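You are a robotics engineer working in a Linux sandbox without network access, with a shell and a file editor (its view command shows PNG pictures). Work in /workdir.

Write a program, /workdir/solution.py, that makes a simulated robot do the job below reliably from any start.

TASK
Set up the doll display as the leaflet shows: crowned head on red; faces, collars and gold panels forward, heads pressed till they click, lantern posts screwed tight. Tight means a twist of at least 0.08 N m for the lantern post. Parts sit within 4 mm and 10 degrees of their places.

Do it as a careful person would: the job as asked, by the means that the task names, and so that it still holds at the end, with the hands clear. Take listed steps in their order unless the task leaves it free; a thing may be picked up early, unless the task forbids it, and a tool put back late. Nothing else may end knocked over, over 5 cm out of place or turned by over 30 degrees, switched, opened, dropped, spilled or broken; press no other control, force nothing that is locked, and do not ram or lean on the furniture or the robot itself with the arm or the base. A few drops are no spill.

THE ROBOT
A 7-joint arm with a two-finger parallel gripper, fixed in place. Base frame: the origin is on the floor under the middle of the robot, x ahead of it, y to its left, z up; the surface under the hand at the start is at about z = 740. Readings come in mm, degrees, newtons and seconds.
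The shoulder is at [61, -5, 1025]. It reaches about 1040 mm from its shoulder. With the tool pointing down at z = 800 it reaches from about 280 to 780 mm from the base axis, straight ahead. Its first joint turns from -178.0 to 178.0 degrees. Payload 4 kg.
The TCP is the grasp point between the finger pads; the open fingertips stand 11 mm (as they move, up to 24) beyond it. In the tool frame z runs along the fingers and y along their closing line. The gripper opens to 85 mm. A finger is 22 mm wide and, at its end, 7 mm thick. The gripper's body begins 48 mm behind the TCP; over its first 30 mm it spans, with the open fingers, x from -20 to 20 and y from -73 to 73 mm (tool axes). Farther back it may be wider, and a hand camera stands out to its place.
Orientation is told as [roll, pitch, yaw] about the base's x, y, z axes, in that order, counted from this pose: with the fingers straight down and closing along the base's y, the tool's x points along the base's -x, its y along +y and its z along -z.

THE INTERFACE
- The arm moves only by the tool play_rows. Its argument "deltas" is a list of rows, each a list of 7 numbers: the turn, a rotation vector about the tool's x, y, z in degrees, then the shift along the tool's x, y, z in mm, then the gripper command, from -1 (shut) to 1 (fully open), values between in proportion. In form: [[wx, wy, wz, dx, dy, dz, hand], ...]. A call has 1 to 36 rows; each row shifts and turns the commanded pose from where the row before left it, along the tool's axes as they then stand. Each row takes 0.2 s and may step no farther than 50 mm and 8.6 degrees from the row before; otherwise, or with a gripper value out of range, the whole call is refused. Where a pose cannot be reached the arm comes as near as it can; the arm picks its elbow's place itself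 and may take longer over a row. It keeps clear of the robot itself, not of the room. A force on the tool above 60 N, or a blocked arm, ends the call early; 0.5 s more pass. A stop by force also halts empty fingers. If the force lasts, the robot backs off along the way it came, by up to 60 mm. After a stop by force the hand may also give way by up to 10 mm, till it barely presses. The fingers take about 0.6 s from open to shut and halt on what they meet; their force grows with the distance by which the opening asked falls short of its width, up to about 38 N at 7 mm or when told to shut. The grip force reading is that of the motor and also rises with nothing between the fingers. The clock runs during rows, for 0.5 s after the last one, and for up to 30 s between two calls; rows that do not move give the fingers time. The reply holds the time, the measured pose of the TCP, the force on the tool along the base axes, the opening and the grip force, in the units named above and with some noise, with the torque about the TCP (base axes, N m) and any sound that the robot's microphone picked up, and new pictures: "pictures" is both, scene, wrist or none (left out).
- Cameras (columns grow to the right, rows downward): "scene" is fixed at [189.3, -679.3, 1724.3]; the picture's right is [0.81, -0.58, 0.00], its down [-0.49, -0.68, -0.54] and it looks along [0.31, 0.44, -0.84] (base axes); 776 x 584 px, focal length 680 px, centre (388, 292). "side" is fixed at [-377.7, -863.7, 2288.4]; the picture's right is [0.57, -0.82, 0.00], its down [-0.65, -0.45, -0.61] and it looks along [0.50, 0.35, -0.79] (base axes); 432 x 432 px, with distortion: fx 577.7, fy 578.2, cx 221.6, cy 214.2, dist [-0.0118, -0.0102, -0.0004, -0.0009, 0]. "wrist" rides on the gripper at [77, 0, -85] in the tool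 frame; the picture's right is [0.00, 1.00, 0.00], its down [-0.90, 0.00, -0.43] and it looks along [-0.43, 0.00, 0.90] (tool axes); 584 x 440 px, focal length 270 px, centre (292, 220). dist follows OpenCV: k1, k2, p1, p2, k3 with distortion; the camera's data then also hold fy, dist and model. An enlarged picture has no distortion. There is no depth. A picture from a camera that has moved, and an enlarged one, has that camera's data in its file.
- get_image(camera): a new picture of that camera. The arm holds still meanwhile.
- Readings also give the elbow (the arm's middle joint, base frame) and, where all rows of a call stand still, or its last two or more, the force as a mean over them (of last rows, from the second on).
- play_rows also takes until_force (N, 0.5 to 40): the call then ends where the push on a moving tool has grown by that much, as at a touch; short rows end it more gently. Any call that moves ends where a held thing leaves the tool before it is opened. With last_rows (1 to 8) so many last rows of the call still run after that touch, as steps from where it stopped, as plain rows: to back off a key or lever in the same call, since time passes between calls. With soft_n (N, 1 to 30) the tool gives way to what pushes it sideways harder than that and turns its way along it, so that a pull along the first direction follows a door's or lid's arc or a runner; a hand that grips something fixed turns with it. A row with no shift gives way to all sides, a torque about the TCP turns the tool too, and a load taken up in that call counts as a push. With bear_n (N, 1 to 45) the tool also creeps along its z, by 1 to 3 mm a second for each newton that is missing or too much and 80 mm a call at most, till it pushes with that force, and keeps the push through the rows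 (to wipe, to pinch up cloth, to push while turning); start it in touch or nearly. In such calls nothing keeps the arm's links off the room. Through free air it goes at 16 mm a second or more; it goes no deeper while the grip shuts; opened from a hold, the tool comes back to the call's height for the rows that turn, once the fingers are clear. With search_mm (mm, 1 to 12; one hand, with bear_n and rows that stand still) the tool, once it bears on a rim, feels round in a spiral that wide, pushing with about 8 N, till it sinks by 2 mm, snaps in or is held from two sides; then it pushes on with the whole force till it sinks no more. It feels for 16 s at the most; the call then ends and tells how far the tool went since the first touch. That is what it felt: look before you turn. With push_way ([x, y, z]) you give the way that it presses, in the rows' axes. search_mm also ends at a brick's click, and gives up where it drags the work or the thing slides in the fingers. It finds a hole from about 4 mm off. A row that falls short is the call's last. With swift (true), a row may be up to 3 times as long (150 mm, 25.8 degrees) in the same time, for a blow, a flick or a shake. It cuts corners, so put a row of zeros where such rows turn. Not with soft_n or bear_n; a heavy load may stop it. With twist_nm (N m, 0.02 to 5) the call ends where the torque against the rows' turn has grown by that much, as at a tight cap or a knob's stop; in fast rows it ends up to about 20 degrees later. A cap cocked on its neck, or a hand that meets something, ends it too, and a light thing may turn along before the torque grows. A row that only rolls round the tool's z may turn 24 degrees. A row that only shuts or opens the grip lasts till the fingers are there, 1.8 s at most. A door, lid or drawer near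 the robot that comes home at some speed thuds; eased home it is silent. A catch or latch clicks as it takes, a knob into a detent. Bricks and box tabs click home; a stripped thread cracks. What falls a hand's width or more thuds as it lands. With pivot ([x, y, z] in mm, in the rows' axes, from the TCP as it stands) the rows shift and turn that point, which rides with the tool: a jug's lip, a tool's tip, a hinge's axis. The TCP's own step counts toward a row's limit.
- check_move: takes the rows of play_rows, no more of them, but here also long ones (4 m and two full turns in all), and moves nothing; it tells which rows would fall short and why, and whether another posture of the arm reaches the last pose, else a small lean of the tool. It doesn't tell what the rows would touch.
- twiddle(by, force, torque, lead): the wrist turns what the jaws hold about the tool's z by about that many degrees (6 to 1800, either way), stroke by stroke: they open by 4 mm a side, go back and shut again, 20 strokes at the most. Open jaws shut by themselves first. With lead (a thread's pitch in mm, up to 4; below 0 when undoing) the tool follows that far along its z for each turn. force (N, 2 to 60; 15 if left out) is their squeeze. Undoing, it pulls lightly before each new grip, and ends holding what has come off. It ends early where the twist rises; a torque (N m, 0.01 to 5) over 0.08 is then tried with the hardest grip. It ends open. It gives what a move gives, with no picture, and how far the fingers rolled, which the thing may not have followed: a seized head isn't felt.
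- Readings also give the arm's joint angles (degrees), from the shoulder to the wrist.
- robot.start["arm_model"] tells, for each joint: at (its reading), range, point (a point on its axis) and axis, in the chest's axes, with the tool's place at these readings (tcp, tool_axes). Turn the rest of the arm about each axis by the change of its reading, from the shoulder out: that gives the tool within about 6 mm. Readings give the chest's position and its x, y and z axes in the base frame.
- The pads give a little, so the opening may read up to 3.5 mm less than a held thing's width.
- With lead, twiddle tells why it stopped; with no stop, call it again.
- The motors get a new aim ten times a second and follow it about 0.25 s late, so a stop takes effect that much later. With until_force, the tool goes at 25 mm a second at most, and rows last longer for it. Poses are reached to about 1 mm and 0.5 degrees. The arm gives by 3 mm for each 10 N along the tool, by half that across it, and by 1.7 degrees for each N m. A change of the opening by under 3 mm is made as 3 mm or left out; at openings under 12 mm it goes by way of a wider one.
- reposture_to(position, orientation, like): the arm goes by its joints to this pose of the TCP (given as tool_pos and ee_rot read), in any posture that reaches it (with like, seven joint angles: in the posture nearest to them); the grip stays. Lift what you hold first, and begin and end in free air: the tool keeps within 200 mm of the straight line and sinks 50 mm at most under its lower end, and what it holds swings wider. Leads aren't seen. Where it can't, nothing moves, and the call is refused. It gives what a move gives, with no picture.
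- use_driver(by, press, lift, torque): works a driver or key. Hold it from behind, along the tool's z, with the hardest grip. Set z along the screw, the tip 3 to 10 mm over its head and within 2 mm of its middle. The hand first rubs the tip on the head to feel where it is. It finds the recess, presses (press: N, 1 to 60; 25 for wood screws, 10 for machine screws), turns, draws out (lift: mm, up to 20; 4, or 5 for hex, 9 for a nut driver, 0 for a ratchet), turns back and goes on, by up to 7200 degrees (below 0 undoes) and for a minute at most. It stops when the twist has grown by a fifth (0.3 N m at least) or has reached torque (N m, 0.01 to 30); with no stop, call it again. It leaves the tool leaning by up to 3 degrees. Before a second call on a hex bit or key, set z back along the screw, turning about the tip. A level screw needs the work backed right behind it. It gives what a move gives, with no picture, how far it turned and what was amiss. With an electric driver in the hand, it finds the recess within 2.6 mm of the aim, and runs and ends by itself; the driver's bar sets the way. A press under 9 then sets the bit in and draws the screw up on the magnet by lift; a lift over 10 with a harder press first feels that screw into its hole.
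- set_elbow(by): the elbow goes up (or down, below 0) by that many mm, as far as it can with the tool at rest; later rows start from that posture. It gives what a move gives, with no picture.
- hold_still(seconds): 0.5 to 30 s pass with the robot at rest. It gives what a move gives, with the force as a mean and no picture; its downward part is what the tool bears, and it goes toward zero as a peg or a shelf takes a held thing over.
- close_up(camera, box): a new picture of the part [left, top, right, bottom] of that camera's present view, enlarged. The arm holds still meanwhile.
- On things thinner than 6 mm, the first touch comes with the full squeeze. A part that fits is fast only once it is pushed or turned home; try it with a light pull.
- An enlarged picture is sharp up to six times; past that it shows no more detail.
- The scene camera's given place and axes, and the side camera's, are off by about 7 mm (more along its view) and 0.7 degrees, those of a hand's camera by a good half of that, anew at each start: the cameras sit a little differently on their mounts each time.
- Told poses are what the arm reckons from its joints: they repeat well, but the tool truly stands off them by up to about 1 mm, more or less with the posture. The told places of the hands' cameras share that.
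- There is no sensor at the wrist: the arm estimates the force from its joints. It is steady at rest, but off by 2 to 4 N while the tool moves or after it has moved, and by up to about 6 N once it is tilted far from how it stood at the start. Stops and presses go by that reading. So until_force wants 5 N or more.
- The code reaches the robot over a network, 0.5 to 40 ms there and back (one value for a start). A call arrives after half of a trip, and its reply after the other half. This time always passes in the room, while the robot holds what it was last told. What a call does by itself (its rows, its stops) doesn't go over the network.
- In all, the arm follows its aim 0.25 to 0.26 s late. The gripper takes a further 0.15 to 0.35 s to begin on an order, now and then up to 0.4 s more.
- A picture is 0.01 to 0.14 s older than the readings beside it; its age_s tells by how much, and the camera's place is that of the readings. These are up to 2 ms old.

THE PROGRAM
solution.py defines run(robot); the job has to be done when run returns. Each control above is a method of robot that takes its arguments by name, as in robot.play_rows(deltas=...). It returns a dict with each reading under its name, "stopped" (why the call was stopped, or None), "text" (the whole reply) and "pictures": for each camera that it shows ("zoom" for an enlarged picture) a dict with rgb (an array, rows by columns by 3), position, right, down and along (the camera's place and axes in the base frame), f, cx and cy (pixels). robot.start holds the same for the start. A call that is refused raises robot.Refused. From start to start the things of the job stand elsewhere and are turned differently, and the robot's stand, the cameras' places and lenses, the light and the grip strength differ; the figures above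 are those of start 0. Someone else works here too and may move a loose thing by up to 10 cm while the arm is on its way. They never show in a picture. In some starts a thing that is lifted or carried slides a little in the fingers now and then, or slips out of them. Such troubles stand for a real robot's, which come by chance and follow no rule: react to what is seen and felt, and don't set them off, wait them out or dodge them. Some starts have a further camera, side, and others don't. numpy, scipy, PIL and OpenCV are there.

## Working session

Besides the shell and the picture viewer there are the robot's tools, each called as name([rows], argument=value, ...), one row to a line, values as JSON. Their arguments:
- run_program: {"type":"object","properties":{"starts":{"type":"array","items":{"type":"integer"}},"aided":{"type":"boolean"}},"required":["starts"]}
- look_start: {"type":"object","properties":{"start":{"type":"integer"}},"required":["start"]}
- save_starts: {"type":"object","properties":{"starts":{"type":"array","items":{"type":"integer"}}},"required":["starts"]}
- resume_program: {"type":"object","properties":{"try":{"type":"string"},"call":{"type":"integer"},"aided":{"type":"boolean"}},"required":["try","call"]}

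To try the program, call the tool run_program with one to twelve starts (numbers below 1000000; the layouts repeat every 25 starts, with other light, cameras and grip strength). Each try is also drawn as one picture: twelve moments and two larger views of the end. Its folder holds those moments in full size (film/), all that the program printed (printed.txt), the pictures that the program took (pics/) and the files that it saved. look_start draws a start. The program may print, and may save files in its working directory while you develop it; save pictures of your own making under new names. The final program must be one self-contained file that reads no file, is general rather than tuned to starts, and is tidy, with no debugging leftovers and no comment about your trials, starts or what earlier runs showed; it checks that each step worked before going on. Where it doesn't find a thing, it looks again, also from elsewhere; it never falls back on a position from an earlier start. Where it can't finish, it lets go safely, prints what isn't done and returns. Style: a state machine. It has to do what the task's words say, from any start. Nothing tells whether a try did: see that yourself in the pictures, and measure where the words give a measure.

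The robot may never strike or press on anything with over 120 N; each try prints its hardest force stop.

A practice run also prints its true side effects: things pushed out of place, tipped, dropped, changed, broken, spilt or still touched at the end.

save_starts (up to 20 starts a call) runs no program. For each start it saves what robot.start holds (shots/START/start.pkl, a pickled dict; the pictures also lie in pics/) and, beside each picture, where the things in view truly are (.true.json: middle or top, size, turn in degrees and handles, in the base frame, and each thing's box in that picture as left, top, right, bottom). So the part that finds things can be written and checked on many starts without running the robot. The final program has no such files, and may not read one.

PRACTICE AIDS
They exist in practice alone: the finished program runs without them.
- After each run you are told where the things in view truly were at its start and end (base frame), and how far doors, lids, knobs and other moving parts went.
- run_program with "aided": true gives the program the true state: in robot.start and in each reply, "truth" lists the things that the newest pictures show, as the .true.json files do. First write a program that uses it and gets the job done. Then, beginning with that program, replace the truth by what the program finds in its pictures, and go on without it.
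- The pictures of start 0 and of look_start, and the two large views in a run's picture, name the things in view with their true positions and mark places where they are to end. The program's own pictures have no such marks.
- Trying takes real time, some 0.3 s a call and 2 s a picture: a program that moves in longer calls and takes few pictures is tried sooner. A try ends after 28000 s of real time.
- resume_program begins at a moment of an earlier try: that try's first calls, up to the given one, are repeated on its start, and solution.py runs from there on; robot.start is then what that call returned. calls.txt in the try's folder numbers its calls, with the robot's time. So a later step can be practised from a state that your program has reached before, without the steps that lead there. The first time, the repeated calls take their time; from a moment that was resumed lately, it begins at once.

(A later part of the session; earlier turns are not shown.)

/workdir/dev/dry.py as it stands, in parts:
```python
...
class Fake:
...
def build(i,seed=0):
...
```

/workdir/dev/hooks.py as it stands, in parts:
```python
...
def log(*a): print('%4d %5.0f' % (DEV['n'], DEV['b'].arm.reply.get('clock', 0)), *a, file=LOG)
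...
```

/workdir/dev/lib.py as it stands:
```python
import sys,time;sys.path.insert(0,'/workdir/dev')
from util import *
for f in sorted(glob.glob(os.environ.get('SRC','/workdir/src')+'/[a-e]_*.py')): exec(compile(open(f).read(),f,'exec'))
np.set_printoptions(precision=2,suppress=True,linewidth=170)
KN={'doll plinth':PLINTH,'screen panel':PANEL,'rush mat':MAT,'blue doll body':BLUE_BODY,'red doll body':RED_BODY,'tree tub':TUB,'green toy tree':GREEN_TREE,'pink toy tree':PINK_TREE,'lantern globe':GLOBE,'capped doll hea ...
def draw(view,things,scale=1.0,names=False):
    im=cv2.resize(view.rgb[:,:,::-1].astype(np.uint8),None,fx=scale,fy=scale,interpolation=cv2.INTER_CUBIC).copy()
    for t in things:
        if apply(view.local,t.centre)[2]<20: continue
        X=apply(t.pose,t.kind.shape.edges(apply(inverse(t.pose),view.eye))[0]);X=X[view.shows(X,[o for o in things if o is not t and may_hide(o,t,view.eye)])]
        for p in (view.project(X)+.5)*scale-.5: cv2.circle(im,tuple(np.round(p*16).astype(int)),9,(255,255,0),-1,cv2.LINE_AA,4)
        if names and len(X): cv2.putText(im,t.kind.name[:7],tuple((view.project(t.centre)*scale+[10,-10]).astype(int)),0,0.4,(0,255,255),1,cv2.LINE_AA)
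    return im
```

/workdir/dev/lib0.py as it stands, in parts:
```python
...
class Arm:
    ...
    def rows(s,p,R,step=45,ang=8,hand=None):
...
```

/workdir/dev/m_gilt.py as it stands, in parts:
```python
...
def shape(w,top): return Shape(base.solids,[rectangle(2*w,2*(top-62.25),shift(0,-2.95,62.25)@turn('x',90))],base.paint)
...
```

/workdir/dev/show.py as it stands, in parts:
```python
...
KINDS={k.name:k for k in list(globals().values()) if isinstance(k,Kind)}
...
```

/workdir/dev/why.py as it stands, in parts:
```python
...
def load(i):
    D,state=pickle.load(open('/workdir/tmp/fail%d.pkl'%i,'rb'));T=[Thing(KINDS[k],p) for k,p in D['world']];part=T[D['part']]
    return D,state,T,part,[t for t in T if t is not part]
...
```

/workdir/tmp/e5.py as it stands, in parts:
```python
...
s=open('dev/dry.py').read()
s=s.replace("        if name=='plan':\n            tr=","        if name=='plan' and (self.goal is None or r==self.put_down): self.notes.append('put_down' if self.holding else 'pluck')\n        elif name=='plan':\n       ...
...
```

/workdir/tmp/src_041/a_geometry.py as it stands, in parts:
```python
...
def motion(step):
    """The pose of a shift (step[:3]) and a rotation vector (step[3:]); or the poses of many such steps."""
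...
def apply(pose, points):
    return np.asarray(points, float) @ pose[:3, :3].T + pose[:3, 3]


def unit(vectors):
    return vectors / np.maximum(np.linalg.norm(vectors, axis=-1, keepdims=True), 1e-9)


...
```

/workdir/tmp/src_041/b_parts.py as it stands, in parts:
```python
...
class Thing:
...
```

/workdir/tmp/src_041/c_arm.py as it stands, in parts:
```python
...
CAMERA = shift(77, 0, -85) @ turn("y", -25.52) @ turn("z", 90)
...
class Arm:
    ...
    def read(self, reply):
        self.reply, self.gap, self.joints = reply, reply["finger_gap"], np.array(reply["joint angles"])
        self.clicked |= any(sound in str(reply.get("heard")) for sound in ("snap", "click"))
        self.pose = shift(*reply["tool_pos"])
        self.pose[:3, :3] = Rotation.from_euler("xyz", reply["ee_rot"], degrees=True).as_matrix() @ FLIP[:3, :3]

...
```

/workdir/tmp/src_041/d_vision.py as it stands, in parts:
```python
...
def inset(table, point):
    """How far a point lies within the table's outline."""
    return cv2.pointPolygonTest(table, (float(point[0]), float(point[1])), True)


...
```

```bash
cd /workdir; grep -n "slipped" runs/041_start256/log.txt; awk '/== plan capped head/{f=1} f' runs/041_start256/log.txt | cut -c1-190 | head -40; echo; awk '/== plan capped head/{f=1} f' runs/041_start264/log.txt | cut -c1-190 | sed -n '1,130p' | grep -v "== choose"
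```

```text
257: 380   624   !! Trouble('it slipped out of the fingers') 
 370   606 == plan capped head
 370   606   plan plinth w 29.4 gaps (36.4, 51.4) cost 11.2 tilt 61 33 cpu 0.2
 370   606 == approach capped head
 372   613     set_e   F [0.0, 1.0, 0.4] Tz 0.08 gap 36.4 q3 19.1 [  48   60   19   92   34   71 -145]  
 373   614   best_fit capped head q=0.69 view [373] moved [ 0.3 -0.1 -0.4  1.3 -0.4  0.3]
 374   614   pinpoint capped head q=0.76 view [374] moved [-0.1 -0.1  0.1  0.1 -1.  -0.2]
 374   614 == grip capped head
 377   617     play_ 9.0  F [0.1, 0.0, 3.1] Tz 0.12 gap 36.4 q3 18.2   
 378   618     play_   F [0.2, 0.0, 3.1] Tz 0.1 gap 28.8 q3 18.2   
 379   620 == carry capped head
 380   620     play_   F [-1.2, 0.3, 0.7] Tz 0.04 gap 0.0 q3 16.9  HEARD thud stopped in row 16: the held thing left the tool; t
 380   624   !! Trouble('it slipped out of the fingers') 
 380   624 == recover capped head
 381   624     play_   F [-1.7, -0.9, -0.7] Tz 0.02 gap 10.9 q3 16.9  HEARD thud, thud, thud, thud 
 381   626 == search capped head
 383   631     play_   F [-1.5, -0.4, -0.1] Tz -0.01 gap 85.1 q3 -35.1   
 390   644     set_e   F [-1.6, 0.1, 0.1] Tz -0.16 gap 85.1 q3 -17.7 [-38  51 -18  55 -16  75  19]  
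 445   711     set_e   F [-1.2, 0.1, -0.6] Tz -0.02 gap 85.1 q3 11.5 [ -8  51  12  48 -10  72   5]  
 449   715     set_e   F [-0.7, -0.1, 1.7] Tz 0.01 gap 85.1 q3 15.0 [ 11  60  15  40  17  79 -17]  
 469   733   lost ['capped head'] askew [] cpu 24.6 mount [-1.3  0.2 -4.3 -0.  -0.1  0.2]
 469   733 == choose 
 469   733   !! Trouble('it or the plinth was not found') 
 469   733 == recover capped head
 469   733 == search capped head
 501   779     set_e   F [-1.0, -0.9, 1.3] Tz 0.06 gap 85.1 q3 25.9 [ 8 67 26 21 -5 86 -6]  
 511   792     set_e   F [-0.6, 0.5, 2.2] Tz -0.05 gap 85.1 q3 30.8 [-15  68  31  14  -9  81  -4]  
 521   800     set_e   F [-1.3, 1.0, 1.6] Tz 0.12 gap 85.1 q3 25.6 [ 21  46  26  69  13  67 -19]  
 523   801   lost ['capped head'] askew [] cpu 13.2 mount [-1.3  0.2 -4.3 -0.  -0.1  0.2]
 523   801 == choose 
 523   801   !! Trouble('it or the plinth was not found') 
 523   801 == recover capped head
 523   801 == search capped head
 552   842     set_e   F [-0.2, 1.6, 1.1] Tz -0.21 gap 85.1 q3 26.4 [  3  50  26  60 -26  55  14]  
 556   846     set_e   F [-0.6, 2.1, 1.4] Tz -0.12 gap 85.1 q3 18.4 [ 18  57  18  53  19  60 -20]  
 576   865   lost ['capped head'] askew [] cpu 14.2 mount [-1.3  0.2 -4.3 -0.  -0.1  0.2]
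 576   865 == choose 
 576   865   !! Trouble('it or the plinth was not found') 
 576   865 == recover capped head
 576   865 == search capped head
 608   911     set_e   F [-0.9, 1.1, 0.5] Tz 0.01 gap 85.1 q3 23.8 [ 20  58  24  50  12  61 -16]  

 424   666 == plan capped head
 424   666   plan plinth w 29.4 gaps (51.4, 51.4) cost 8.4 tilt 46 45 cpu 0.1
 424   666 == approach capped head
 426   670   best_fit capped head q=0.76 view [426] moved [ 2.4  2.7 -0.7  3.7 -1.2  0.3]
 427   670   pinpoint capped head q=0.81 view [427] moved [-0.2  0.4  0.6  1.  -1.4  0.5]
 427   670 == plan capped head
 427   670   plan plinth w 29.4 gaps (51.4, 51.4) cost 9.5 tilt 46 45 cpu 0.1
 427   670 == approach capped head
 429   672   best_fit capped head q=0.74 view [429] moved [ 1.2  1.2 -0.5 -0.6  1.  -0.5]
 430   672   pinpoint capped head q=0.82 view [430] moved [-1.2 -0.9  0.3  0.8 -0.8  0.4]
 430   672 == grip capped head
 432   673     play_ 9.0  F [-0.8, -0.4, 1.7] Tz 0.14 gap 51.2 q3 9.2   
 433   674     play_   F [-0.6, -0.6, 1.4] Tz 0.05 gap 28.9 q3 9.2   
 434   677 == carry capped head
 436   684     set_e   F [0.1, 0.2, 1.6] Tz 0.07 gap 28.9 q3 27.8 [ 29  45  28  96   8   0 -35]  
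 437   688   best_fit plinth q=0.73 view [437] moved [ 0.5  0.1  0.  -0.  -0.  -0.5]
 438   688   fit_held capped head q=0.68 view [438] moved [-0.3  0.2 -1.3 -0.5 -2.5  0.4]
 438   688 == insert capped head
 439   688     play_ 14.0 [ 0.1  0.4 16.8 -0.  -0.1  0.2] F [-0.9, 0.2, 1.5] Tz 0.15 gap 28.9 q3 30.1   
 440   690     play_ 7.0 [-1.  -0.1 13.4 -0.1  0.2  0.1] F [0.5, 0.1, 1.2] Tz 0.07 gap 28.9 q3 30.5   stopped in row 5: the force on the tool changed by
 442   692     play_ 14.0 [-0.5  0.3 16.3  0.2 -0.4  0.1] F [0.5, 0.6, 0.3] Tz 0.08 gap 28.9 q3 29.9   
 444   694     play_ 7.0 [-2.8 -0.3 15.3 -0.3  0.5 -0.3] F [0.0, 0.6, 2.8] Tz -0.02 gap 28.9 q3 30.9   stopped in row 5: the force on the tool changed by
 445   695     play_ 7.0 [-3.  -0.5 15.3 -0.2  0.5 -0.3] F [0.3, 0.6, 2.9] Tz 0.04 gap 28.9 q3 31.0   stopped in row 5: the force on the tool changed by
 446   697     play_ 12.0 [-3.2  0.  11.4  0.   0.2 -0.4] F [-0.4, 0.7, 1.8] Tz -0.03 gap 28.9 q3 30.9   stopped in row 7: the force on the tool changed by
 446   699 == wiggle capped head
 447   699     play_ 14.0 [-1.3 -0.4  8.5  0.1  0.3 -0. ] F [1.4, -2.5, 4.9] Tz 0.35 gap 28.9 q3 30.9   
 449   703     play_ 7.0 [-3.4 -0.1  6.5  0.   0.  -0.1] F [0.5, 0.7, 3.5] Tz 0.02 gap 28.9 q3 30.3   stopped in row 6: the force on the tool changed by
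 449   705 == press capped head
 450   705     play_ 18 [-5.7 -0.7  5.4 -0.2  1.  -0.1] F [-0.4, -0.1, 15.0] Tz -0.05 gap 28.9 q3 31.0   
 452   708     play_ 24 [-7.  -3.9 -1.4 -0.6  1.6  0.1] F [-0.2, 1.9, 19.4] Tz 0.0 gap 28.9 q3 31.1   
 453   711 == release capped head
 454   711     play_   F [0.2, 1.5, 1.7] Tz -0.05 gap 52.0 q3 31.1   
 455   714 == verify capped head
 457   718     play_   F [-0.7, 1.0, 0.9] Tz -0.03 gap 85.3 q3 43.9   
 458   719     set_e   F [-1.3, 1.4, -0.5] Tz 0.06 gap 85.3 q3 15.6 [ 36  56  16  50  29  81 -24]  
 459   721   best_fit plinth q=0.71 view [459] moved [ 0.4 -0.4  0.   0.   0.   0.3]
 460   721   fit capped head q=0.52 view [460] moved [ 2.2  0.8  0.7  0.5 -1.2 -0.7]
 460   721 == adjust_head capped head
 462   724   best_fit plinth q=0.73 view [462] moved [-0.7  0.4 -0.  -0.  -0.  -0.1]
 465   726     play_ 9.0  F [0.1, -0.7, 1.9] Tz 0.05 gap 52.0 q3 -8.8   
 466   728     play_   F [0.3, -0.7, 2.3] Tz 0.07 gap 28.9 q3 -8.8   
 468   733     play_ 18  F [-2.0, -1.6, 11.8] Tz -0.11 gap 28.9 q3 3.8   
 470   736     play_ 24  F [-1.6, 0.7, 18.3] Tz -0.01 gap 28.3 q3 3.7   
 472   739     play_ 30  F [-4.0, 0.2, 24.7] Tz -0.03 gap 28.3 q3 3.8   
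 474   742     play_   F [0.5, 0.6, 1.3] Tz -0.05 gap 52.0 q3 3.8   
 475   745   !! Trouble('it did not click') 
 475   745 == recover capped head
 475   745 == verify capped head
 477   748     play_   F [-1.2, 0.1, 0.2] Tz 0.05 gap 85.3 q3 17.3   
 478   749   best_fit plinth q=0.71 view [478] moved [ 0.4 -0.4 -0.   0.   0.   0.1]
 479   749   fit capped head q=0.62 view [479] moved [ 1.6  1.1  0.8 -0.7  1.3 -0.4]
 479   749 == adjust_head capped head
 481   755   best_fit plinth q=0.71 view [481] moved [-0.5  0.3 -0.   0.   0.  -0.1]
 484   757     play_ 9.0  F [-0.1, 0.1, 1.5] Tz 0.21 gap 51.2 q3 -22.4   
 485   759     play_   F [-0.3, 0.0, 2.0] Tz 0.19 gap 28.9 q3 -22.4   
 487   767     play_ 18  F [0.1, 0.3, 9.2] Tz 0.18 gap 28.9 q3 -106.0  HEARD snap 
 489   770     play_   F [0.7, -0.6, 2.2] Tz 0.17 gap 52.0 q3 -105.9   
 490   772   !! Trouble('a pose was out of reach') 
 490   772 == recover capped head
 491   772     set_e   F [0.6, 0.2, -0.4] Tz 0.12 gap 52.0 q3 -99.6 [ -21   82 -100   55   90   87  175]  
 492   774   !! Trouble('a pose was out of reach') 
 492   774 == recover capped head
 493   774     set_e   F [0.5, -1.1, -0.3] Tz 0.11 gap 52.0 q3 -99.6 [ -21   81 -100   54   90   88  175]  
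 494   776   !! Trouble('a pose was out of reach') 
 494   776 == recover capped head
 495   776     set_e   F [0.3, -0.1, 0.6] Tz 0.09 gap 52.0 q3 -99.6 [ -21   80 -100   54   89   88  175]  
 496   777   !! Trouble('a pose was out of reach') 
 496   777 == recover capped head
 497   777     set_e   F [1.6, 0.4, 0.7] Tz 0.02 gap 52.0 q3 -100.9 [ -21   80 -101   53   90   89  175]  
 497   778 == unwind capped head
 501   782     repos   F [0.8, 0.1, 0.8] Tz 0.09 gap 52.0 q3 -87.6 [-18  46 -88  85  59  92 133]  
 502   785     repos   F [-0.5, -0.3, 0.3] Tz 0.04 gap 52.0 q3 -58.6 [-10  35 -59  87  40  71  88]  
 503   788     repos   F [-0.1, 0.4, 2.2] Tz 0.12 gap 52.0 q3 -29.4 [ -4  22 -29  89  19  48  45]  
 504   791     repos   F [-0.3, -0.3, 1.4] Tz 0.13 gap 52.0 q3 -2.4 [ 2  8 -2 92  1 25 -1]  
 504   794 == verify capped head
 506   797     play_   F [-0.7, -0.6, 2.1] Tz -0.13 gap 84.8 q3 16.4   
 507   798   best_fit plinth q=0.72 view [507] moved [ 0.6 -0.5  0.   0.  -0.   0.1]
 508   798   fit capped head q=0.59 view [508] moved [-0.6  0.2  0.5 -1.2  0.2 -1. ]
 508   798 == adjust_head capped head
 510   801   best_fit plinth q=0.71 view [510] moved [ 0.1 -0.6  0.  -0.  -0.  -0.1]
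 513   803     play_ 9.0  F [-1.1, 0.2, 1.9] Tz -0.07 gap 52.0 q3 5.1   
 514   804     play_   F [-0.7, 0.4, 1.2] Tz -0.09 gap 28.9 q3 5.2   
 516   810     play_   F [1.7, 0.8, -0.3] Tz 0.07 gap 52.0 q3 -9.8   
 517   812 == verify capped head
 519   815     play_   F [-1.5, 0.0, 0.7] Tz 0.13 gap 85.3 q3 15.8   
 520   816   best_fit plinth q=0.71 view [520] moved [-0.2  0.9  0.   0.  -0.   0.1]
 521   816   fit capped head q=0.69 view [521] moved [-0.4  0.5  1.6  0.2  0.6 -2. ]
 521   816 == adjust_head capped head
 523   819   best_fit plinth q=0.72 view [523] moved [-0.4  0.  -0.  -0.  -0.  -0. ]
 525   820     play_ 9.0  F [0.2, 0.0, 2.6] Tz 0.07 gap 51.2 q3 -4.6   
 526   822     play_   F [0.2, -0.4, 2.8] Tz 0.06 gap 28.9 q3 -4.6   
 528   827     play_   F [0.3, -0.8, 0.4] Tz -0.11 gap 51.2 q3 10.0   
 529   829 == verify capped head
 531   832     play_   F [-1.4, 1.8, 0.9] Tz -0.05 gap 85.3 q3 17.9   
 532   833   best_fit plinth q=0.71 view [532] moved [ 0.6 -0.3 -0.   0.  -0.  -0.1]
 533   833   fit capped head q=0.72 view [533] moved [-0.7 -0.1  0.7 -0.   0.3  0.3]
 533   833 == adjust_head capped head
 535   836   best_fit plinth q=0.72 view [535] moved [-0.3 -0.1 -0.  -0.  -0.  -0. ]
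 537   838     play_ 9.0  F [-0.1, 1.1, 1.8] Tz 0.15 gap 51.2 q3 4.5   
 538   839     play_   F [-0.1, 1.0, 1.8] Tz 0.14 gap 28.9 q3 4.5   
 540   842     play_   F [-0.7, 1.4, 1.2] Tz 0.0 gap 52.0 q3 6.3   
 541   844 == verify capped head
 543   847     play_   F [-0.4, 1.2, 1.1] Tz -0.26 gap 85.3 q3 18.3   
 544   848   best_fit plinth q=0.71 view [544] moved [-0.   0.5 -0.   0.   0.   0.1]
 545   848   fit capped head q=0.71 view [545] moved [-0.8  0.1  1.   0.4  0.3  1.2]
 545   848 == plan crowned head
 545   848   plan block w 29.4 gaps (51.4, 51.4) cost 8.4 tilt 30 60 cpu 0.5
 545   848 == approach crowned head
 547   854   best_fit crowned head q=0.77 view [547] moved [ 1.1  2.8 -0.7  3.3 -0.5  0.5]
 548   854   pinpoint crowned head q=0.85 view [548] moved [-0.1  0.4  0.4  1.5 -1.3  0.3]
 548   854 == plan crowned head
 548   854   plan block w 29.4 gaps (51.4, 51.4) cost 8.4 tilt 29 60 cpu 0.5
 548   854 == approach crowned head
 550   855   best_fit crowned head q=0.77 view [550] moved [-0.3 -0.5 -0.4 -1.   1.3 -0.3]
 551   855   pinpoint crowned head q=0.85 view [551] moved [ 0.2  0.2  0.5  1.  -1.2  0.2]
 551   855 == grip crowned head
 554   858     play_ 9.0  F [-0.7, 0.7, 2.1] Tz -0.19 gap 51.2 q3 10.2   
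 555   859     play_   F [-0.7, 0.6, 2.2] Tz -0.19 gap 28.9 q3 10.2   
 556   862 == carry crowned head
 558   868     set_e   F [1.4, 0.5, 3.6] Tz 0.35 gap 28.9 q3 -18.3 [-46  74 -18  52 -40  79 123]  
 559   870   best_fit block q=0.81 view [559] moved [0.9 2.2 0.  0.  0.  0.1]
 560   870   fit_held crowned head q=0.76 view [560] moved [ 0.4  0.2 -0.7 -0.6  0.  -0. ]
 560   870 == insert crowned head
 561   870     play_ 14.0 [-0.2  0.2 17.9  0.2  0.3 -0.4] F [1.5, -0.2, 2.9] Tz 0.3 gap 28.9 q3 -18.4   
 562   872     play_ 7.0 [ 0.2  0.2  1.1  0.1 -0.1 -0.3] F [2.2, 1.2, 3.8] Tz 0.35 gap 28.9 q3 -18.2   stopped in row 9: the force on the tool changed by
 562   875 == release crowned head
 563   875     play_   F [2.1, 1.1, 3.0] Tz 0.35 gap 51.5 q3 -18.2   
```

```bash
cd /workdir; grep -n "^38[01]\b\|^379\b" runs/041_start256/calls.txt | cut -c1-400; grep -H "held thing left" runs/0{25,28,30,31,36,38,41}_*/log.txt | cut -c1-200; ls runs/041_start256/film | head -20
```

```text
379:379 620.3 s play_rows
380:380 624.2 s play_rows
381:381 625.5 s play_rows
runs/025_start27/log.txt:  75   126     play_   F [1.0, -2.0, -0.6] Tz 0.18 gap 0.0 q3 17.9  stopped in row 3: the held thing left the tool; th
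runs/025_start27/log.txt: 393   676     play_   F [1.3, -1.5, -1.7] Tz -0.09 gap 0.0 q3 8.6 HEARD thud stopped in row 14: the held thing left the tool; t
runs/025_start44/log.txt:  78   120     play_   F [-1.7, 0.6, -0.1] Tz 0.03 gap 0.0 q3 4.0  stopped in row 31: the held thing left the tool; t
runs/025_start44/log.txt:  88   138     play_   F [-1.4, 0.3, -1.6] Tz -0.08 gap 0.0 q3 -1.5  stopped in row 3: the held thing left the tool; th
runs/030_start100/log.txt: 252   424     play_   F [0.2, -1.9, -0.9] Tz -0.04 gap 0.0 q3 62.3   stopped in row 12: the held thing left the tool; t
runs/030_start105/log.txt: 320   522     play_   F [-0.6, 0.3, -0.1] Tz -0.07 gap 0.0 q3 16.9   stopped in row 3: the held thing left the tool; th
runs/030_start106/log.txt: 333   560     play_   F [-0.3, 2.3, -1.7] Tz 0.02 gap 0.0 q3 6.7   stopped in row 9: the held thing left the tool; th
runs/031_start115/log.txt:  79   122     play_   F [0.5, 1.3, 0.4] Tz 0.09 gap 0.0 q3 -4.4   stopped in row 3: the held thing left the tool; th
runs/031_start115/log.txt: 402   676     play_   F [-0.9, -0.2, -1.3] Tz -0.05 gap 17.7 q3 -46.0   stopped in row 25: the held thing left the tool; t
runs/031_start117/log.txt: 256   452     play_   F [-2.1, -0.3, 1.3] Tz 0.18 gap 0.0 q3 -3.8   stopped in row 20: the held thing left the tool; t
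runs/036_start207/log.txt: 271   486     play_   F [0.8, 1.7, 0.3] Tz 0.17 gap 5.6 q3 35.6  HEARD thud stopped in row 18: the held thing left the tool; t
runs/036_start207/log.txt: 345   584     play_   F [-1.1, 0.9, 0.8] Tz 0.13 gap 1.2 q3 -5.7   stopped in row 12: the held thing left the tool; t
runs/036_start207/log.txt: 389   645     play_   F [-0.1, 2.4, -0.5] Tz 0.02 gap 0.0 q3 11.9  HEARD thud stopped in row 10: the held thing left the tool; t
runs/036_start207/log.txt: 779  1209     play_   F [1.2, 1.4, -1.4] Tz 0.14 gap 0.0 q3 9.7   stopped in row 3: the held thing left the tool; th
runs/036_start208/log.txt: 127   222     play_   F [-2.1, -1.3, -0.8] Tz -0.12 gap 0.0 q3 50.7   stopped in row 12: the held thing left the tool; t
runs/036_start208/log.txt: 222   407     play_   F [1.6, -0.5, -0.6] Tz -0.03 gap 0.0 q3 45.6   stopped in row 12: the held thing left the tool; t
runs/038_start238/log.txt: 475   778     play_   F [-0.9, 2.0, 0.0] Tz -0.3 gap 0.0 q3 -27.6   stopped in row 3: the held thing left the tool; th
runs/038_start238/log.txt: 810  1288     play_   F [0.4, -2.6, 0.2] Tz -0.42 gap 0.0 q3 20.6   stopped in row 4: the held thing left the tool; th
runs/038_start238/log.txt: 877  1415     play_ 7.0 [-824.    78.3   12.9   76.4   51.5   54.1] F [0.0, -1.7, 2.4] Tz -0.27 gap 70.3 q3 4.9  HEARD thud stopped in row 5: the held thing left the tool; t
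runs/041_start254/log.txt: 279   463     play_   F [-0.6, -0.6, -0.7] Tz 0.02 gap 23.6 q3 -7.6  HEARD thud stopped in row 6: the held thing left the tool; th
runs/041_start256/log.txt: 380   620     play_   F [-1.2, 0.3, 0.7] Tz 0.04 gap 0.0 q3 16.9  HEARD thud stopped in row 16: the held thing left the tool; t
00_0s.png
01_59s.png
02_95s.png
03_139s.png
04_204s.png
05_286s.png
06_444s.png
07_614s.png
08_801s.png
09_939s.png
10_1105s.png
11_1283s.png
```

```bash
cd /workdir/dev; cat > t_slips.py <<'EOF'
from show import *
import glob,re
for f in sorted(glob.glob('/workdir/runs/0[34]*/log.txt')):
    run=f.split('/')[-2];L=open(f).read().split('\n');d=os.path.dirname(f)+'/v/'
    if int(run[:3])<30: continue
    for i,l in enumerate(L):
        if 'it slipped out' not in l: continue
        n=int(l.split()[0]);prev=[x for x in L[:i] if ' == ' in x][-1]
        if 'carry' not in prev: continue
        kind=prev.split('carry ')[1].strip();n0=int(prev.split()[0]);inj=any('INJECT' in x for x in L[max(i-6,0):i])
        if kind=='screen panel' and inj: continue
        try: S=pickle.load(open(d+'state%04d.pkl'%n0,'rb'))
        except: continue
        vs=sorted(int(x[:4]) for x in os.listdir(d) if x[:4].isdigit() and int(x[:4])>n)[:3]
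        # the point that the three search views look at
        A=0;b=0
        for k in vs:
            D=pickle.load(open(d+'%04d.pkl'%k,'rb'));P=D['pose']@CAMERA;r=P[:3,:3]@unit(np.array([0,-0.3,1.0]));M=np.eye(3)-np.outer(r,r);A=A+M;b=b+M@P[:3,3]
        drop=np.linalg.lstsq(A,b,rcond=None)[0]
        T=[Thing(KINDS[k],p) for k,p,h in S['world']]
        goal=(T[S['goal'][1]].place if S['goal'][1] is not None else np.eye(4))@S['goal'][0]
        # where it is next known
        found=None;idx=S['jobs'][S['job']][0]
        for x in sorted(x for x in os.listdir(d) if x.startswith('state') and int(x[5:9])>n):
            S2=pickle.load(open(d+x,'rb'));k,p,h=S2['world'][idx]
            if p is not None and h is None: found=apply(p,KINDS[k].shape.centre)
            break
        u=unit(goal[:2,3]-drop[:2])
        print(run,'inj ' if inj else 'REAL','%-13s'%kind,'drop',drop[:2].round(),'inset %4.0f'%inset(S['table'],drop),
              'LOST' if found is None else 'moved %4.0f along %4.0f z %3.0f'%(np.linalg.norm((found-drop)[:2]),(found-drop)[:2]@u,found[2]-740))
EOF
python t_slips.py
```

```text
030_start106 REAL mat           drop [483. 439.] inset  139 moved   81 along  -44 z   7
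031_start115 REAL crowned head  drop [703. -46.] inset  288 LOST
031_start117 REAL mat           drop [624.  29.] inset  284 moved  133 along  117 z   7
032_start300 inj  lantern post  drop [ 545. -157.] inset  261 moved  196 along -196 z  12
032_start300 inj  capped head   drop [570.  17.] inset  285 moved   38 along  -33 z  40
032_start300 inj  pink tree     drop [ 495. -101.] inset  211 moved   37 along    2 z  30
032_start303 inj  tub           drop [311. 392.] inset  214 moved   62 along   57 z  37
032_start307 inj  mat           drop [606. 130.] inset  261 moved   33 along    0 z  31
032_start307 inj  blue body     drop [608. 132.] inset  263 moved   31 along  -29 z  46
032_start309 inj  tub           drop [460.  -2.] inset  115 moved    1 along    0 z  37
032_start309 inj  lantern post  drop [ 422. -424.] inset   77 moved  216 along  -66 z  12
032_start309 inj  mat           drop [589.  50.] inset  244 moved   17 along   13 z  50
032_start309 inj  capped head   drop [505.  61.] inset  160 moved  170 along  152 z  16
032_start309 inj  crowned head  drop [ 615. -147.] inset  271 moved   10 along  -10 z  36
032_start309 REAL screen panel  drop [420. 420.] inset   71 moved   22 along   -1 z   4
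032_start315 inj  blue body     drop [762.  -8.] inset  234 moved  247 along   78 z   8
032_start315 inj  red body      drop [683. -42.] inset  311 moved  120 along  106 z  24
032_start317 REAL tub           drop [569. 135.] inset  222 moved  312 along -218 z  15
032_start317 REAL tub           drop [580.  62.] inset  234 moved   56 along   46 z  40
032_start317 inj  tub           drop [551.  -3.] inset  206 moved  114 along  101 z  13
032_start317 inj  lantern post  drop [622. 206.] inset  275 moved  214 along -136 z  11
032_start317 inj  red body      drop [621.  31.] inset  275 moved   36 along   25 z  46
032_start317 inj  lantern globe drop [598. -59.] inset  253 LOST
032_start321 inj  red body      drop [729.  15.] inset  323 moved    2 along    0 z  46
032_start323 inj  tub           drop [538. 146.] inset  194 moved  352 along  319 z  13
032_start323 inj  lantern post  drop [590. 195.] inset  246 moved  243 along -231 z  12
032_start323 inj  mat           drop [605. 104.] inset  261 moved   40 along   40 z  31
032_start323 inj  mat           drop [604.  20.] inset  260 moved   40 along   17 z  42
032_start323 inj  blue body     drop [605. 103.] inset  261 moved  177 along  169 z  22
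033_start427 inj  tub           drop [679. 302.] inset  313 LOST
033_start434 inj  tub           drop [460.  -3.] inset  116 LOST
033_start442 inj  tub           drop [565. 159.] inset  217 LOST
033_start448 inj  tub           drop [539. 145.] inset  197 LOST
034_start427 inj  tub           drop [677. 302.] inset  315 moved    1 along    1 z  37
034_start427 inj  tub           drop [515. 305.] inset  221 moved   25 along  -24 z  39
034_start427 inj  green tree    drop [679. 300.] inset  313 moved  346 along -327 z  15
034_start427 inj  pink tree     drop [515. 306.] inset  221 moved   91 along  -91 z  33
035_start401 inj  blue body     drop [588. 162.] inset  300 moved  110 along    9 z  46
035_start401 inj  red body      drop [590.  78.] inset  302 moved   31 along   -3 z  54
035_start401 inj  crowned head  drop [589.  78.] inset  301 moved  140 along  -79 z  15
035_start407 inj  blue body     drop [606. 127.] inset  269 moved  354 along   13 z  22
035_start407 inj  capped head   drop [ 675. -209.] inset  297 moved   66 along  -20 z  14
035_start407 inj  crowned head  drop [ 613. -149.] inset  274 moved  155 along  -84 z  15
035_start415 inj  blue body     drop [760. -10.] inset  231 moved   81 along  -20 z  46
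035_start415 inj  capped head   drop [761. -11.] inset  230 moved  306 along  -69 z  14
035_start415 REAL capped head   drop [525. 221.] inset  236 moved  223 along  213 z  14
035_start421 inj  blue body     drop [808.  49.] inset  240 moved  411 along  411 z  26
035_start421 inj  red body      drop [731.  16.] inset  317 moved  179 along   88 z  22
035_start421 inj  capped head   drop [808.  48.] inset  240 LOST
035_start434 inj  tub           drop [460.  -3.] inset  116 moved   98 along  -82 z  37
035_start434 inj  tub           drop [624. -21.] inset  280 moved  103 along   92 z  16
035_start434 inj  green tree    drop [460.  -0.] inset  116 moved  278 along  -68 z  15
035_start434 inj  pink tree     drop [622. -21.] inset  278 moved  143 along   95 z  54
035_start442 inj  tub           drop [565. 158.] inset  217 moved   86 along  -49 z  39
035_start442 inj  tub           drop [552.  -4.] inset  205 moved  152 along  135 z  15
035_start442 inj  green tree    drop [566. 159.] inset  218 moved  355 along -178 z  15
035_start442 REAL green tree    drop [ 423. -506.] inset   79 moved   25 along  -19 z  20
035_start448 inj  tub           drop [538. 146.] inset  196 moved  326 along  195 z  13
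035_start448 inj  tub           drop [537. -19.] inset  196 LOST
036_start207 REAL mat           drop [608. 130.] inset  264 moved  168 along -159 z  24
036_start207 REAL mat           drop [628.  29.] inset  284 moved   28 along  -28 z  21
036_start207 REAL mat           drop [572. 261.] inset  226 moved  200 along -137 z  35
037_start450 REAL screen panel  drop [440. 580.] inset  140 moved    6 along   -1 z   2
038_start238 REAL screen panel  drop [ 480. -465.] inset  136 moved   43 along   40 z   3
041_start254 REAL mat           drop [563. 445.] inset  217 moved   38 along  -30 z  35
041_start256 REAL capped head   drop [563. 142.] inset  215 LOST
```

```bash
cd /workdir/dev; cat dry.py; cat all.sh
```

```text
"""dry.py [seed] layouts... : the state machine on a kinematic robot with perfect sight. seed>0 scatters the loose parts anew"""
import os;os.environ['OMP_NUM_THREADS']=os.environ['OPENBLAS_NUM_THREADS']='1'
import sys,glob,pickle,time,traceback
for f in sorted(glob.glob('/workdir/src/[a-f]_*.py')): exec(compile(open(f).read(),f,'exec'))
np.set_printoptions(precision=1,suppress=True,linewidth=170)
KINDS={k.name:k for k in list(globals().values()) if isinstance(k,Kind)}
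WORLDS=pickle.load(open('/workdir/tmp/worlds.pkl','rb'));RNG=np.random.default_rng(0);VERBOSE=os.environ.get('V')
class Fake:
    class Refused(Exception): pass
    def __init__(s):
        s.T=tool_at((540,0,1110),180,20);s.gap=85;s.clock=0;s.rolled=0;s.least=(99,'');s.start=s.rep()
    def rep(s,**k):
        return {'clock':s.clock,'tool_pos':list(s.T[:3,3]),'ee_rot':list(Rotation.from_matrix((s.T@FLIP)[:3,:3]).as_euler('xyz',degrees=True)),'contact_force':[0,0,0],'torque':[0,0,0.3*(s.gap<25 and s.rolled>2*1500)],'finger_gap':s.gap,'joint angles':list(np.insert(posture(s.T),2,0)),'stopped':None,**k}
    def play_rows(s,deltas,until_force=None,**k):
        b=s.b;s.clock+=.5;others=Obstacles([t for t in b.things if t is not b.job.part])
        for d in deltas:
            assert np.linalg.norm(d[3:6])<=50 and (np.linalg.norm(d[:3])<=8.6 or (np.abs(d[:2]).max()<1e-3 and abs(d[2])<=24)),d
            T=s.T@motion(np.r_[d[3:6],d[:3]]);q=posture(T);s.clock+=.2
            if q[2]<3 or q[2]>147 or q[4]>119 or abs(q[5])>180: return s.rep(**{'out of reach':1})
            if b.state=='slot_in' and until_force and not getattr(s,'dip',0)==b.job.states+1000*id(b.job): s.dip=b.job.states+1000*id(b.job);b.lean=round(lean(T@b.job.part.place))
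            s.T=T;s.gap=(d[6]+1)*42.5
            if s.gap<1: s.gap=POST.grips[0].width if b.state=='screw' else b.transfer.grip.width
            s.rolled=(s.rolled+np.linalg.norm(d[:3]))*(b.state=='screw')
            s.least=min(s.least,(round(float(others.arm_room(T,s.gap)),1),b.state+' '+b.job.kind.name))
            if until_force and b.state=='drag' and extent(T,hand_boxes(s.gap))[0,2]<745.5: return s.rep(stopped='force')
            if until_force and b.holding and b.state!='put_down':
                h=(T@b.job.part.place)[2,3]-b.goal.pose[2,3]-b.job.kind.proud*(b.goal.holder is b.plinth and until_force<15)
                if h<0: s.T=raised(T,-h);return s.rep(stopped='force',heard='snap' if until_force>15 else None)
        return s.rep()
    def set_elbow(s,by): return s.rep()
    def reposture_to(s,position,orientation,like=None): s.T=shift(*position);s.T[:3,:3]=Rotation.from_euler('xyz',orientation,degrees=True).as_matrix()@FLIP[:3,:3];return s.rep()
def jiggle(t,s): t.pose=t.pose if t.holder is not None and not isinstance(t.holder,Arm) else nudged(t.pose,RNG.normal(size=6)*s)
def fit(*a,**k): return 0.8
def fit_held(part,*a): jiggle(part,[.4,.4,.4,.5,.5,.3]);return .8
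Camera.wide=Camera.zoom=lambda *a:None
Builder.look_round=lambda s:None
Builder.refresh=lambda s,t,v:t and jiggle(t,[.3,.3,0,0,0,.1])
Builder.identify=lambda s,t,v:jiggle(t,[.5,.5,0,0,0,.3])
Builder.is_seated=lambda *a:True
def spin(*a): pass
_fv=front_views;FV=[]
def front_views(t,*a):
    r=_fv(t,*a);d=(inverse(t.pose)@r[0]@CAMERA)[:3,3]-t.kind.shape.centre;FV.append('%d@%d'%(angle_between(d,UP),bearing(*d[:2])));return r
def wrap_state(name):
    f=getattr(Builder,name)
    def g(self):
        self.state=name
        try: r=f(self)
        except Exception as e:
            self.notes.append('!%s %s: %s'%(name,self.job.kind.name,e))
            if not isinstance(e,Trouble): traceback.print_exc()
            if not hasattr(self,'first'): self.first=1;pickle.dump((dump(self),name),open('/workdir/tmp/fail%d.pkl'%self.layout,'wb'))
            raise
        if name=='plan' and r==self.drag: self.notes.append('drag')
        elif name=='plan' and (self.goal is None or r==self.put_down): self.notes.append('put_down' if self.holding else 'pluck')
        elif name=='plan':
            tr=self.transfer;t=[round(180-lean(p@tr.grasp)) for p in (self.job.part.pose,tr.goal)]
            if VERBOSE: print(self.job.kind.name,self.goal.holder and self.goal.holder.kind.name,t,'cost %.1f'%tr.cost,tr.gaps)
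        if name=='slot_in': self.notes.append('lean %d%s'%(self.lean,'w'*(self.transfer.grip.width>50)))
        if name=='release' and self.goal.holder is not self.plinth: self.notes.append('park %s %s'%(self.job.kind.name[-5:],self.goal.holder.kind.name if self.goal.holder else round(lean(self.goal.pose))))
        return r
    setattr(Builder,name,g)
for n in 'choose plan approach grip carry insert slot_in press release verify adjust_head put_down drag screw recover inspect give_up'.split(): wrap_state(n)
def dump(b):
    T=b.fixtures+b.parts
    return dict(world=[(t.kind.name,t.pose) for t in T],part=b.job.part and T.index(b.job.part),seat=b.job.seat,aim=b.arm.aim,gap=b.arm.gap,table=b.table,holding=b.holding,transfer=b.transfer and (b.transfer.grasp,b.transfer.goal,b.transfer.gaps))
def build(i,seed=0):
    w,table,_=WORLDS[i];r=Fake();b=r.b=Builder(r);b.table,b.set_up,b.notes,b.layout=table,True,[],i;b.survey=b.choose;w=list(w);rng=np.random.default_rng(seed*100+i)
    for t in b.fixtures+b.parts:
        if t.kind is not PANEL: k=[n for n,_ in w].index(t.kind.name);t.place=w.pop(k)[1]
    b.jobs[-3:] = sorted(b.jobs[-3:], key=lambda job: job.seat[0, 3] * apply(inverse(b.plinth.pose), SHOULDER)[0])
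    for t in b.parts if seed else ():
        if t.kind is not PANEL:
            P=t.place;others=KDTree(Obstacles([o for o in b.things if o is not t]).points[:,:2])
            for _ in range(30):
                t.place=nudged(P,[*rng.uniform(-60,60,2),0,0,0,rng.uniform(-180,180)]);pts=apply(t.place,t.kind.shape.hull)
                if others.query(Obstacles([t]).points[:,:2])[0].min()>15 and inset(table,t.centre)>40 and 270<np.linalg.norm((t.centre-SHOULDER)[:2])<800: break
            else: t.place=P
    return b
if __name__=='__main__':
    seed=int(sys.argv[1]);print_=print
    for i in map(int,sys.argv[2:]):
        b=build(i,seed);t0=time.process_time();print=print_ if VERBOSE else lambda *a,**k:None
        b.run();print=print_;notes=[n if (c:=b.notes.count(n))==1 else '%s x%d'%(n,c) for n in dict.fromkeys(b.notes)]
        print(i,'ok' if all(j.done for j in b.jobs) else 'FAIL','sim %d cpu %d'%(b.arm.robot.clock,time.process_time()-t0),'least',*b.arm.robot.least,'|','; '.join(notes),'front',*FV,flush=True);FV.clear()
cd /workdir/dev; (python dry.py ${1:-0} $(seq 0 2 24) > /tmp/d0.txt 2>&1 & python dry.py ${1:-0} $(seq 1 2 23) > /tmp/d1.txt 2>&1; wait); cat /tmp/d0.txt /tmp/d1.txt | sort -n | cut -c1-220
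```

```bash
cd /workdir/dev; cat > t_height.py <<'EOF'
"""heights of the carried part along the carries of dry runs"""
src=open('/workdir/dev/dry.py').read().split("if __name__")[0];exec(src)
import collections
H=collections.defaultdict(list);_pr=Fake.play_rows
def pr(s,deltas,**k):
    b=s.b
    if b.state=='carry' and b.holding:
        T=s.T;rows=[]
        for d in deltas:
            T=T@motion(np.r_[d[3:6],d[:3]]);c=apply(T@b.job.part.place,b.job.kind.shape.centre);rows.append((c[2]-740,inset(b.table,c),np.linalg.norm(d[3:6])*5))
        H[b.job.kind.name.split()[-1]].append(np.array(rows))
    return _pr(s,deltas,**k)
Fake.play_rows=pr;print_=print;print=lambda *a,**k:None;t0=time.process_time();clock=0;ok=0;least=[]
for i in map(int,sys.argv[1:]):
    b=build(i,0);b.run();clock+=b.arm.robot.clock;ok+=all(j.done for j in b.jobs);least.append(b.arm.robot.least[0])
print=print_
for k,v in H.items():
    a=np.vstack(v);print('%-6s n %3d rows %4.1f height mean %3.0f p90 %3.0f max-mean %3.0f | inset mean %3.0f p10 %3.0f | speed %3.0f'%(k,len(v),len(a)/len(v),a[:,0].mean(),np.percentile(a[:,0],90),np.mean([x[:,0].max() for x in v]),a[:,1].mean(),np.percentile(a[:,1],10),a[:,2].mean()))
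print('ok',ok,'clock',clock/len(sys.argv[1:]),'cpu',time.process_time()-t0,least)
EOF
python t_height.py 0 1 2 3 5 6 7 9
```

```text
tub    n  16 rows 12.9 height mean  94 p90 104 max-mean 102 | inset mean 237 p10 147 | speed 163
post   n  21 rows 26.1 height mean 108 p90 149 max-mean 149 | inset mean 222 p10 111 | speed 103
mat    n  16 rows 18.6 height mean 132 p90 169 max-mean 158 | inset mean 254 p10 140 | speed 126
body   n  16 rows 22.0 height mean 121 p90 170 max-mean 138 | inset mean 247 p10 157 | speed  88
head   n  23 rows 25.4 height mean 124 p90 170 max-mean 169 | inset mean 246 p10 142 | speed  75
globe  n  16 rows 15.5 height mean 139 p90 169 max-mean 159 | inset mean 239 p10 109 | speed 144
tree   n  16 rows 17.1 height mean 155 p90 200 max-mean 191 | inset mean 267 p10 189 | speed 139
panel  n  24 rows 19.9 height mean 184 p90 257 max-mean 235 | inset mean 294 p10 208 | speed 114
ok 8 clock 571.8999999999955 cpu 54.681472161 [2.1, 1.3, 1.3, 2.1, 2.7, 1.8, 2.1, 2.9]
```

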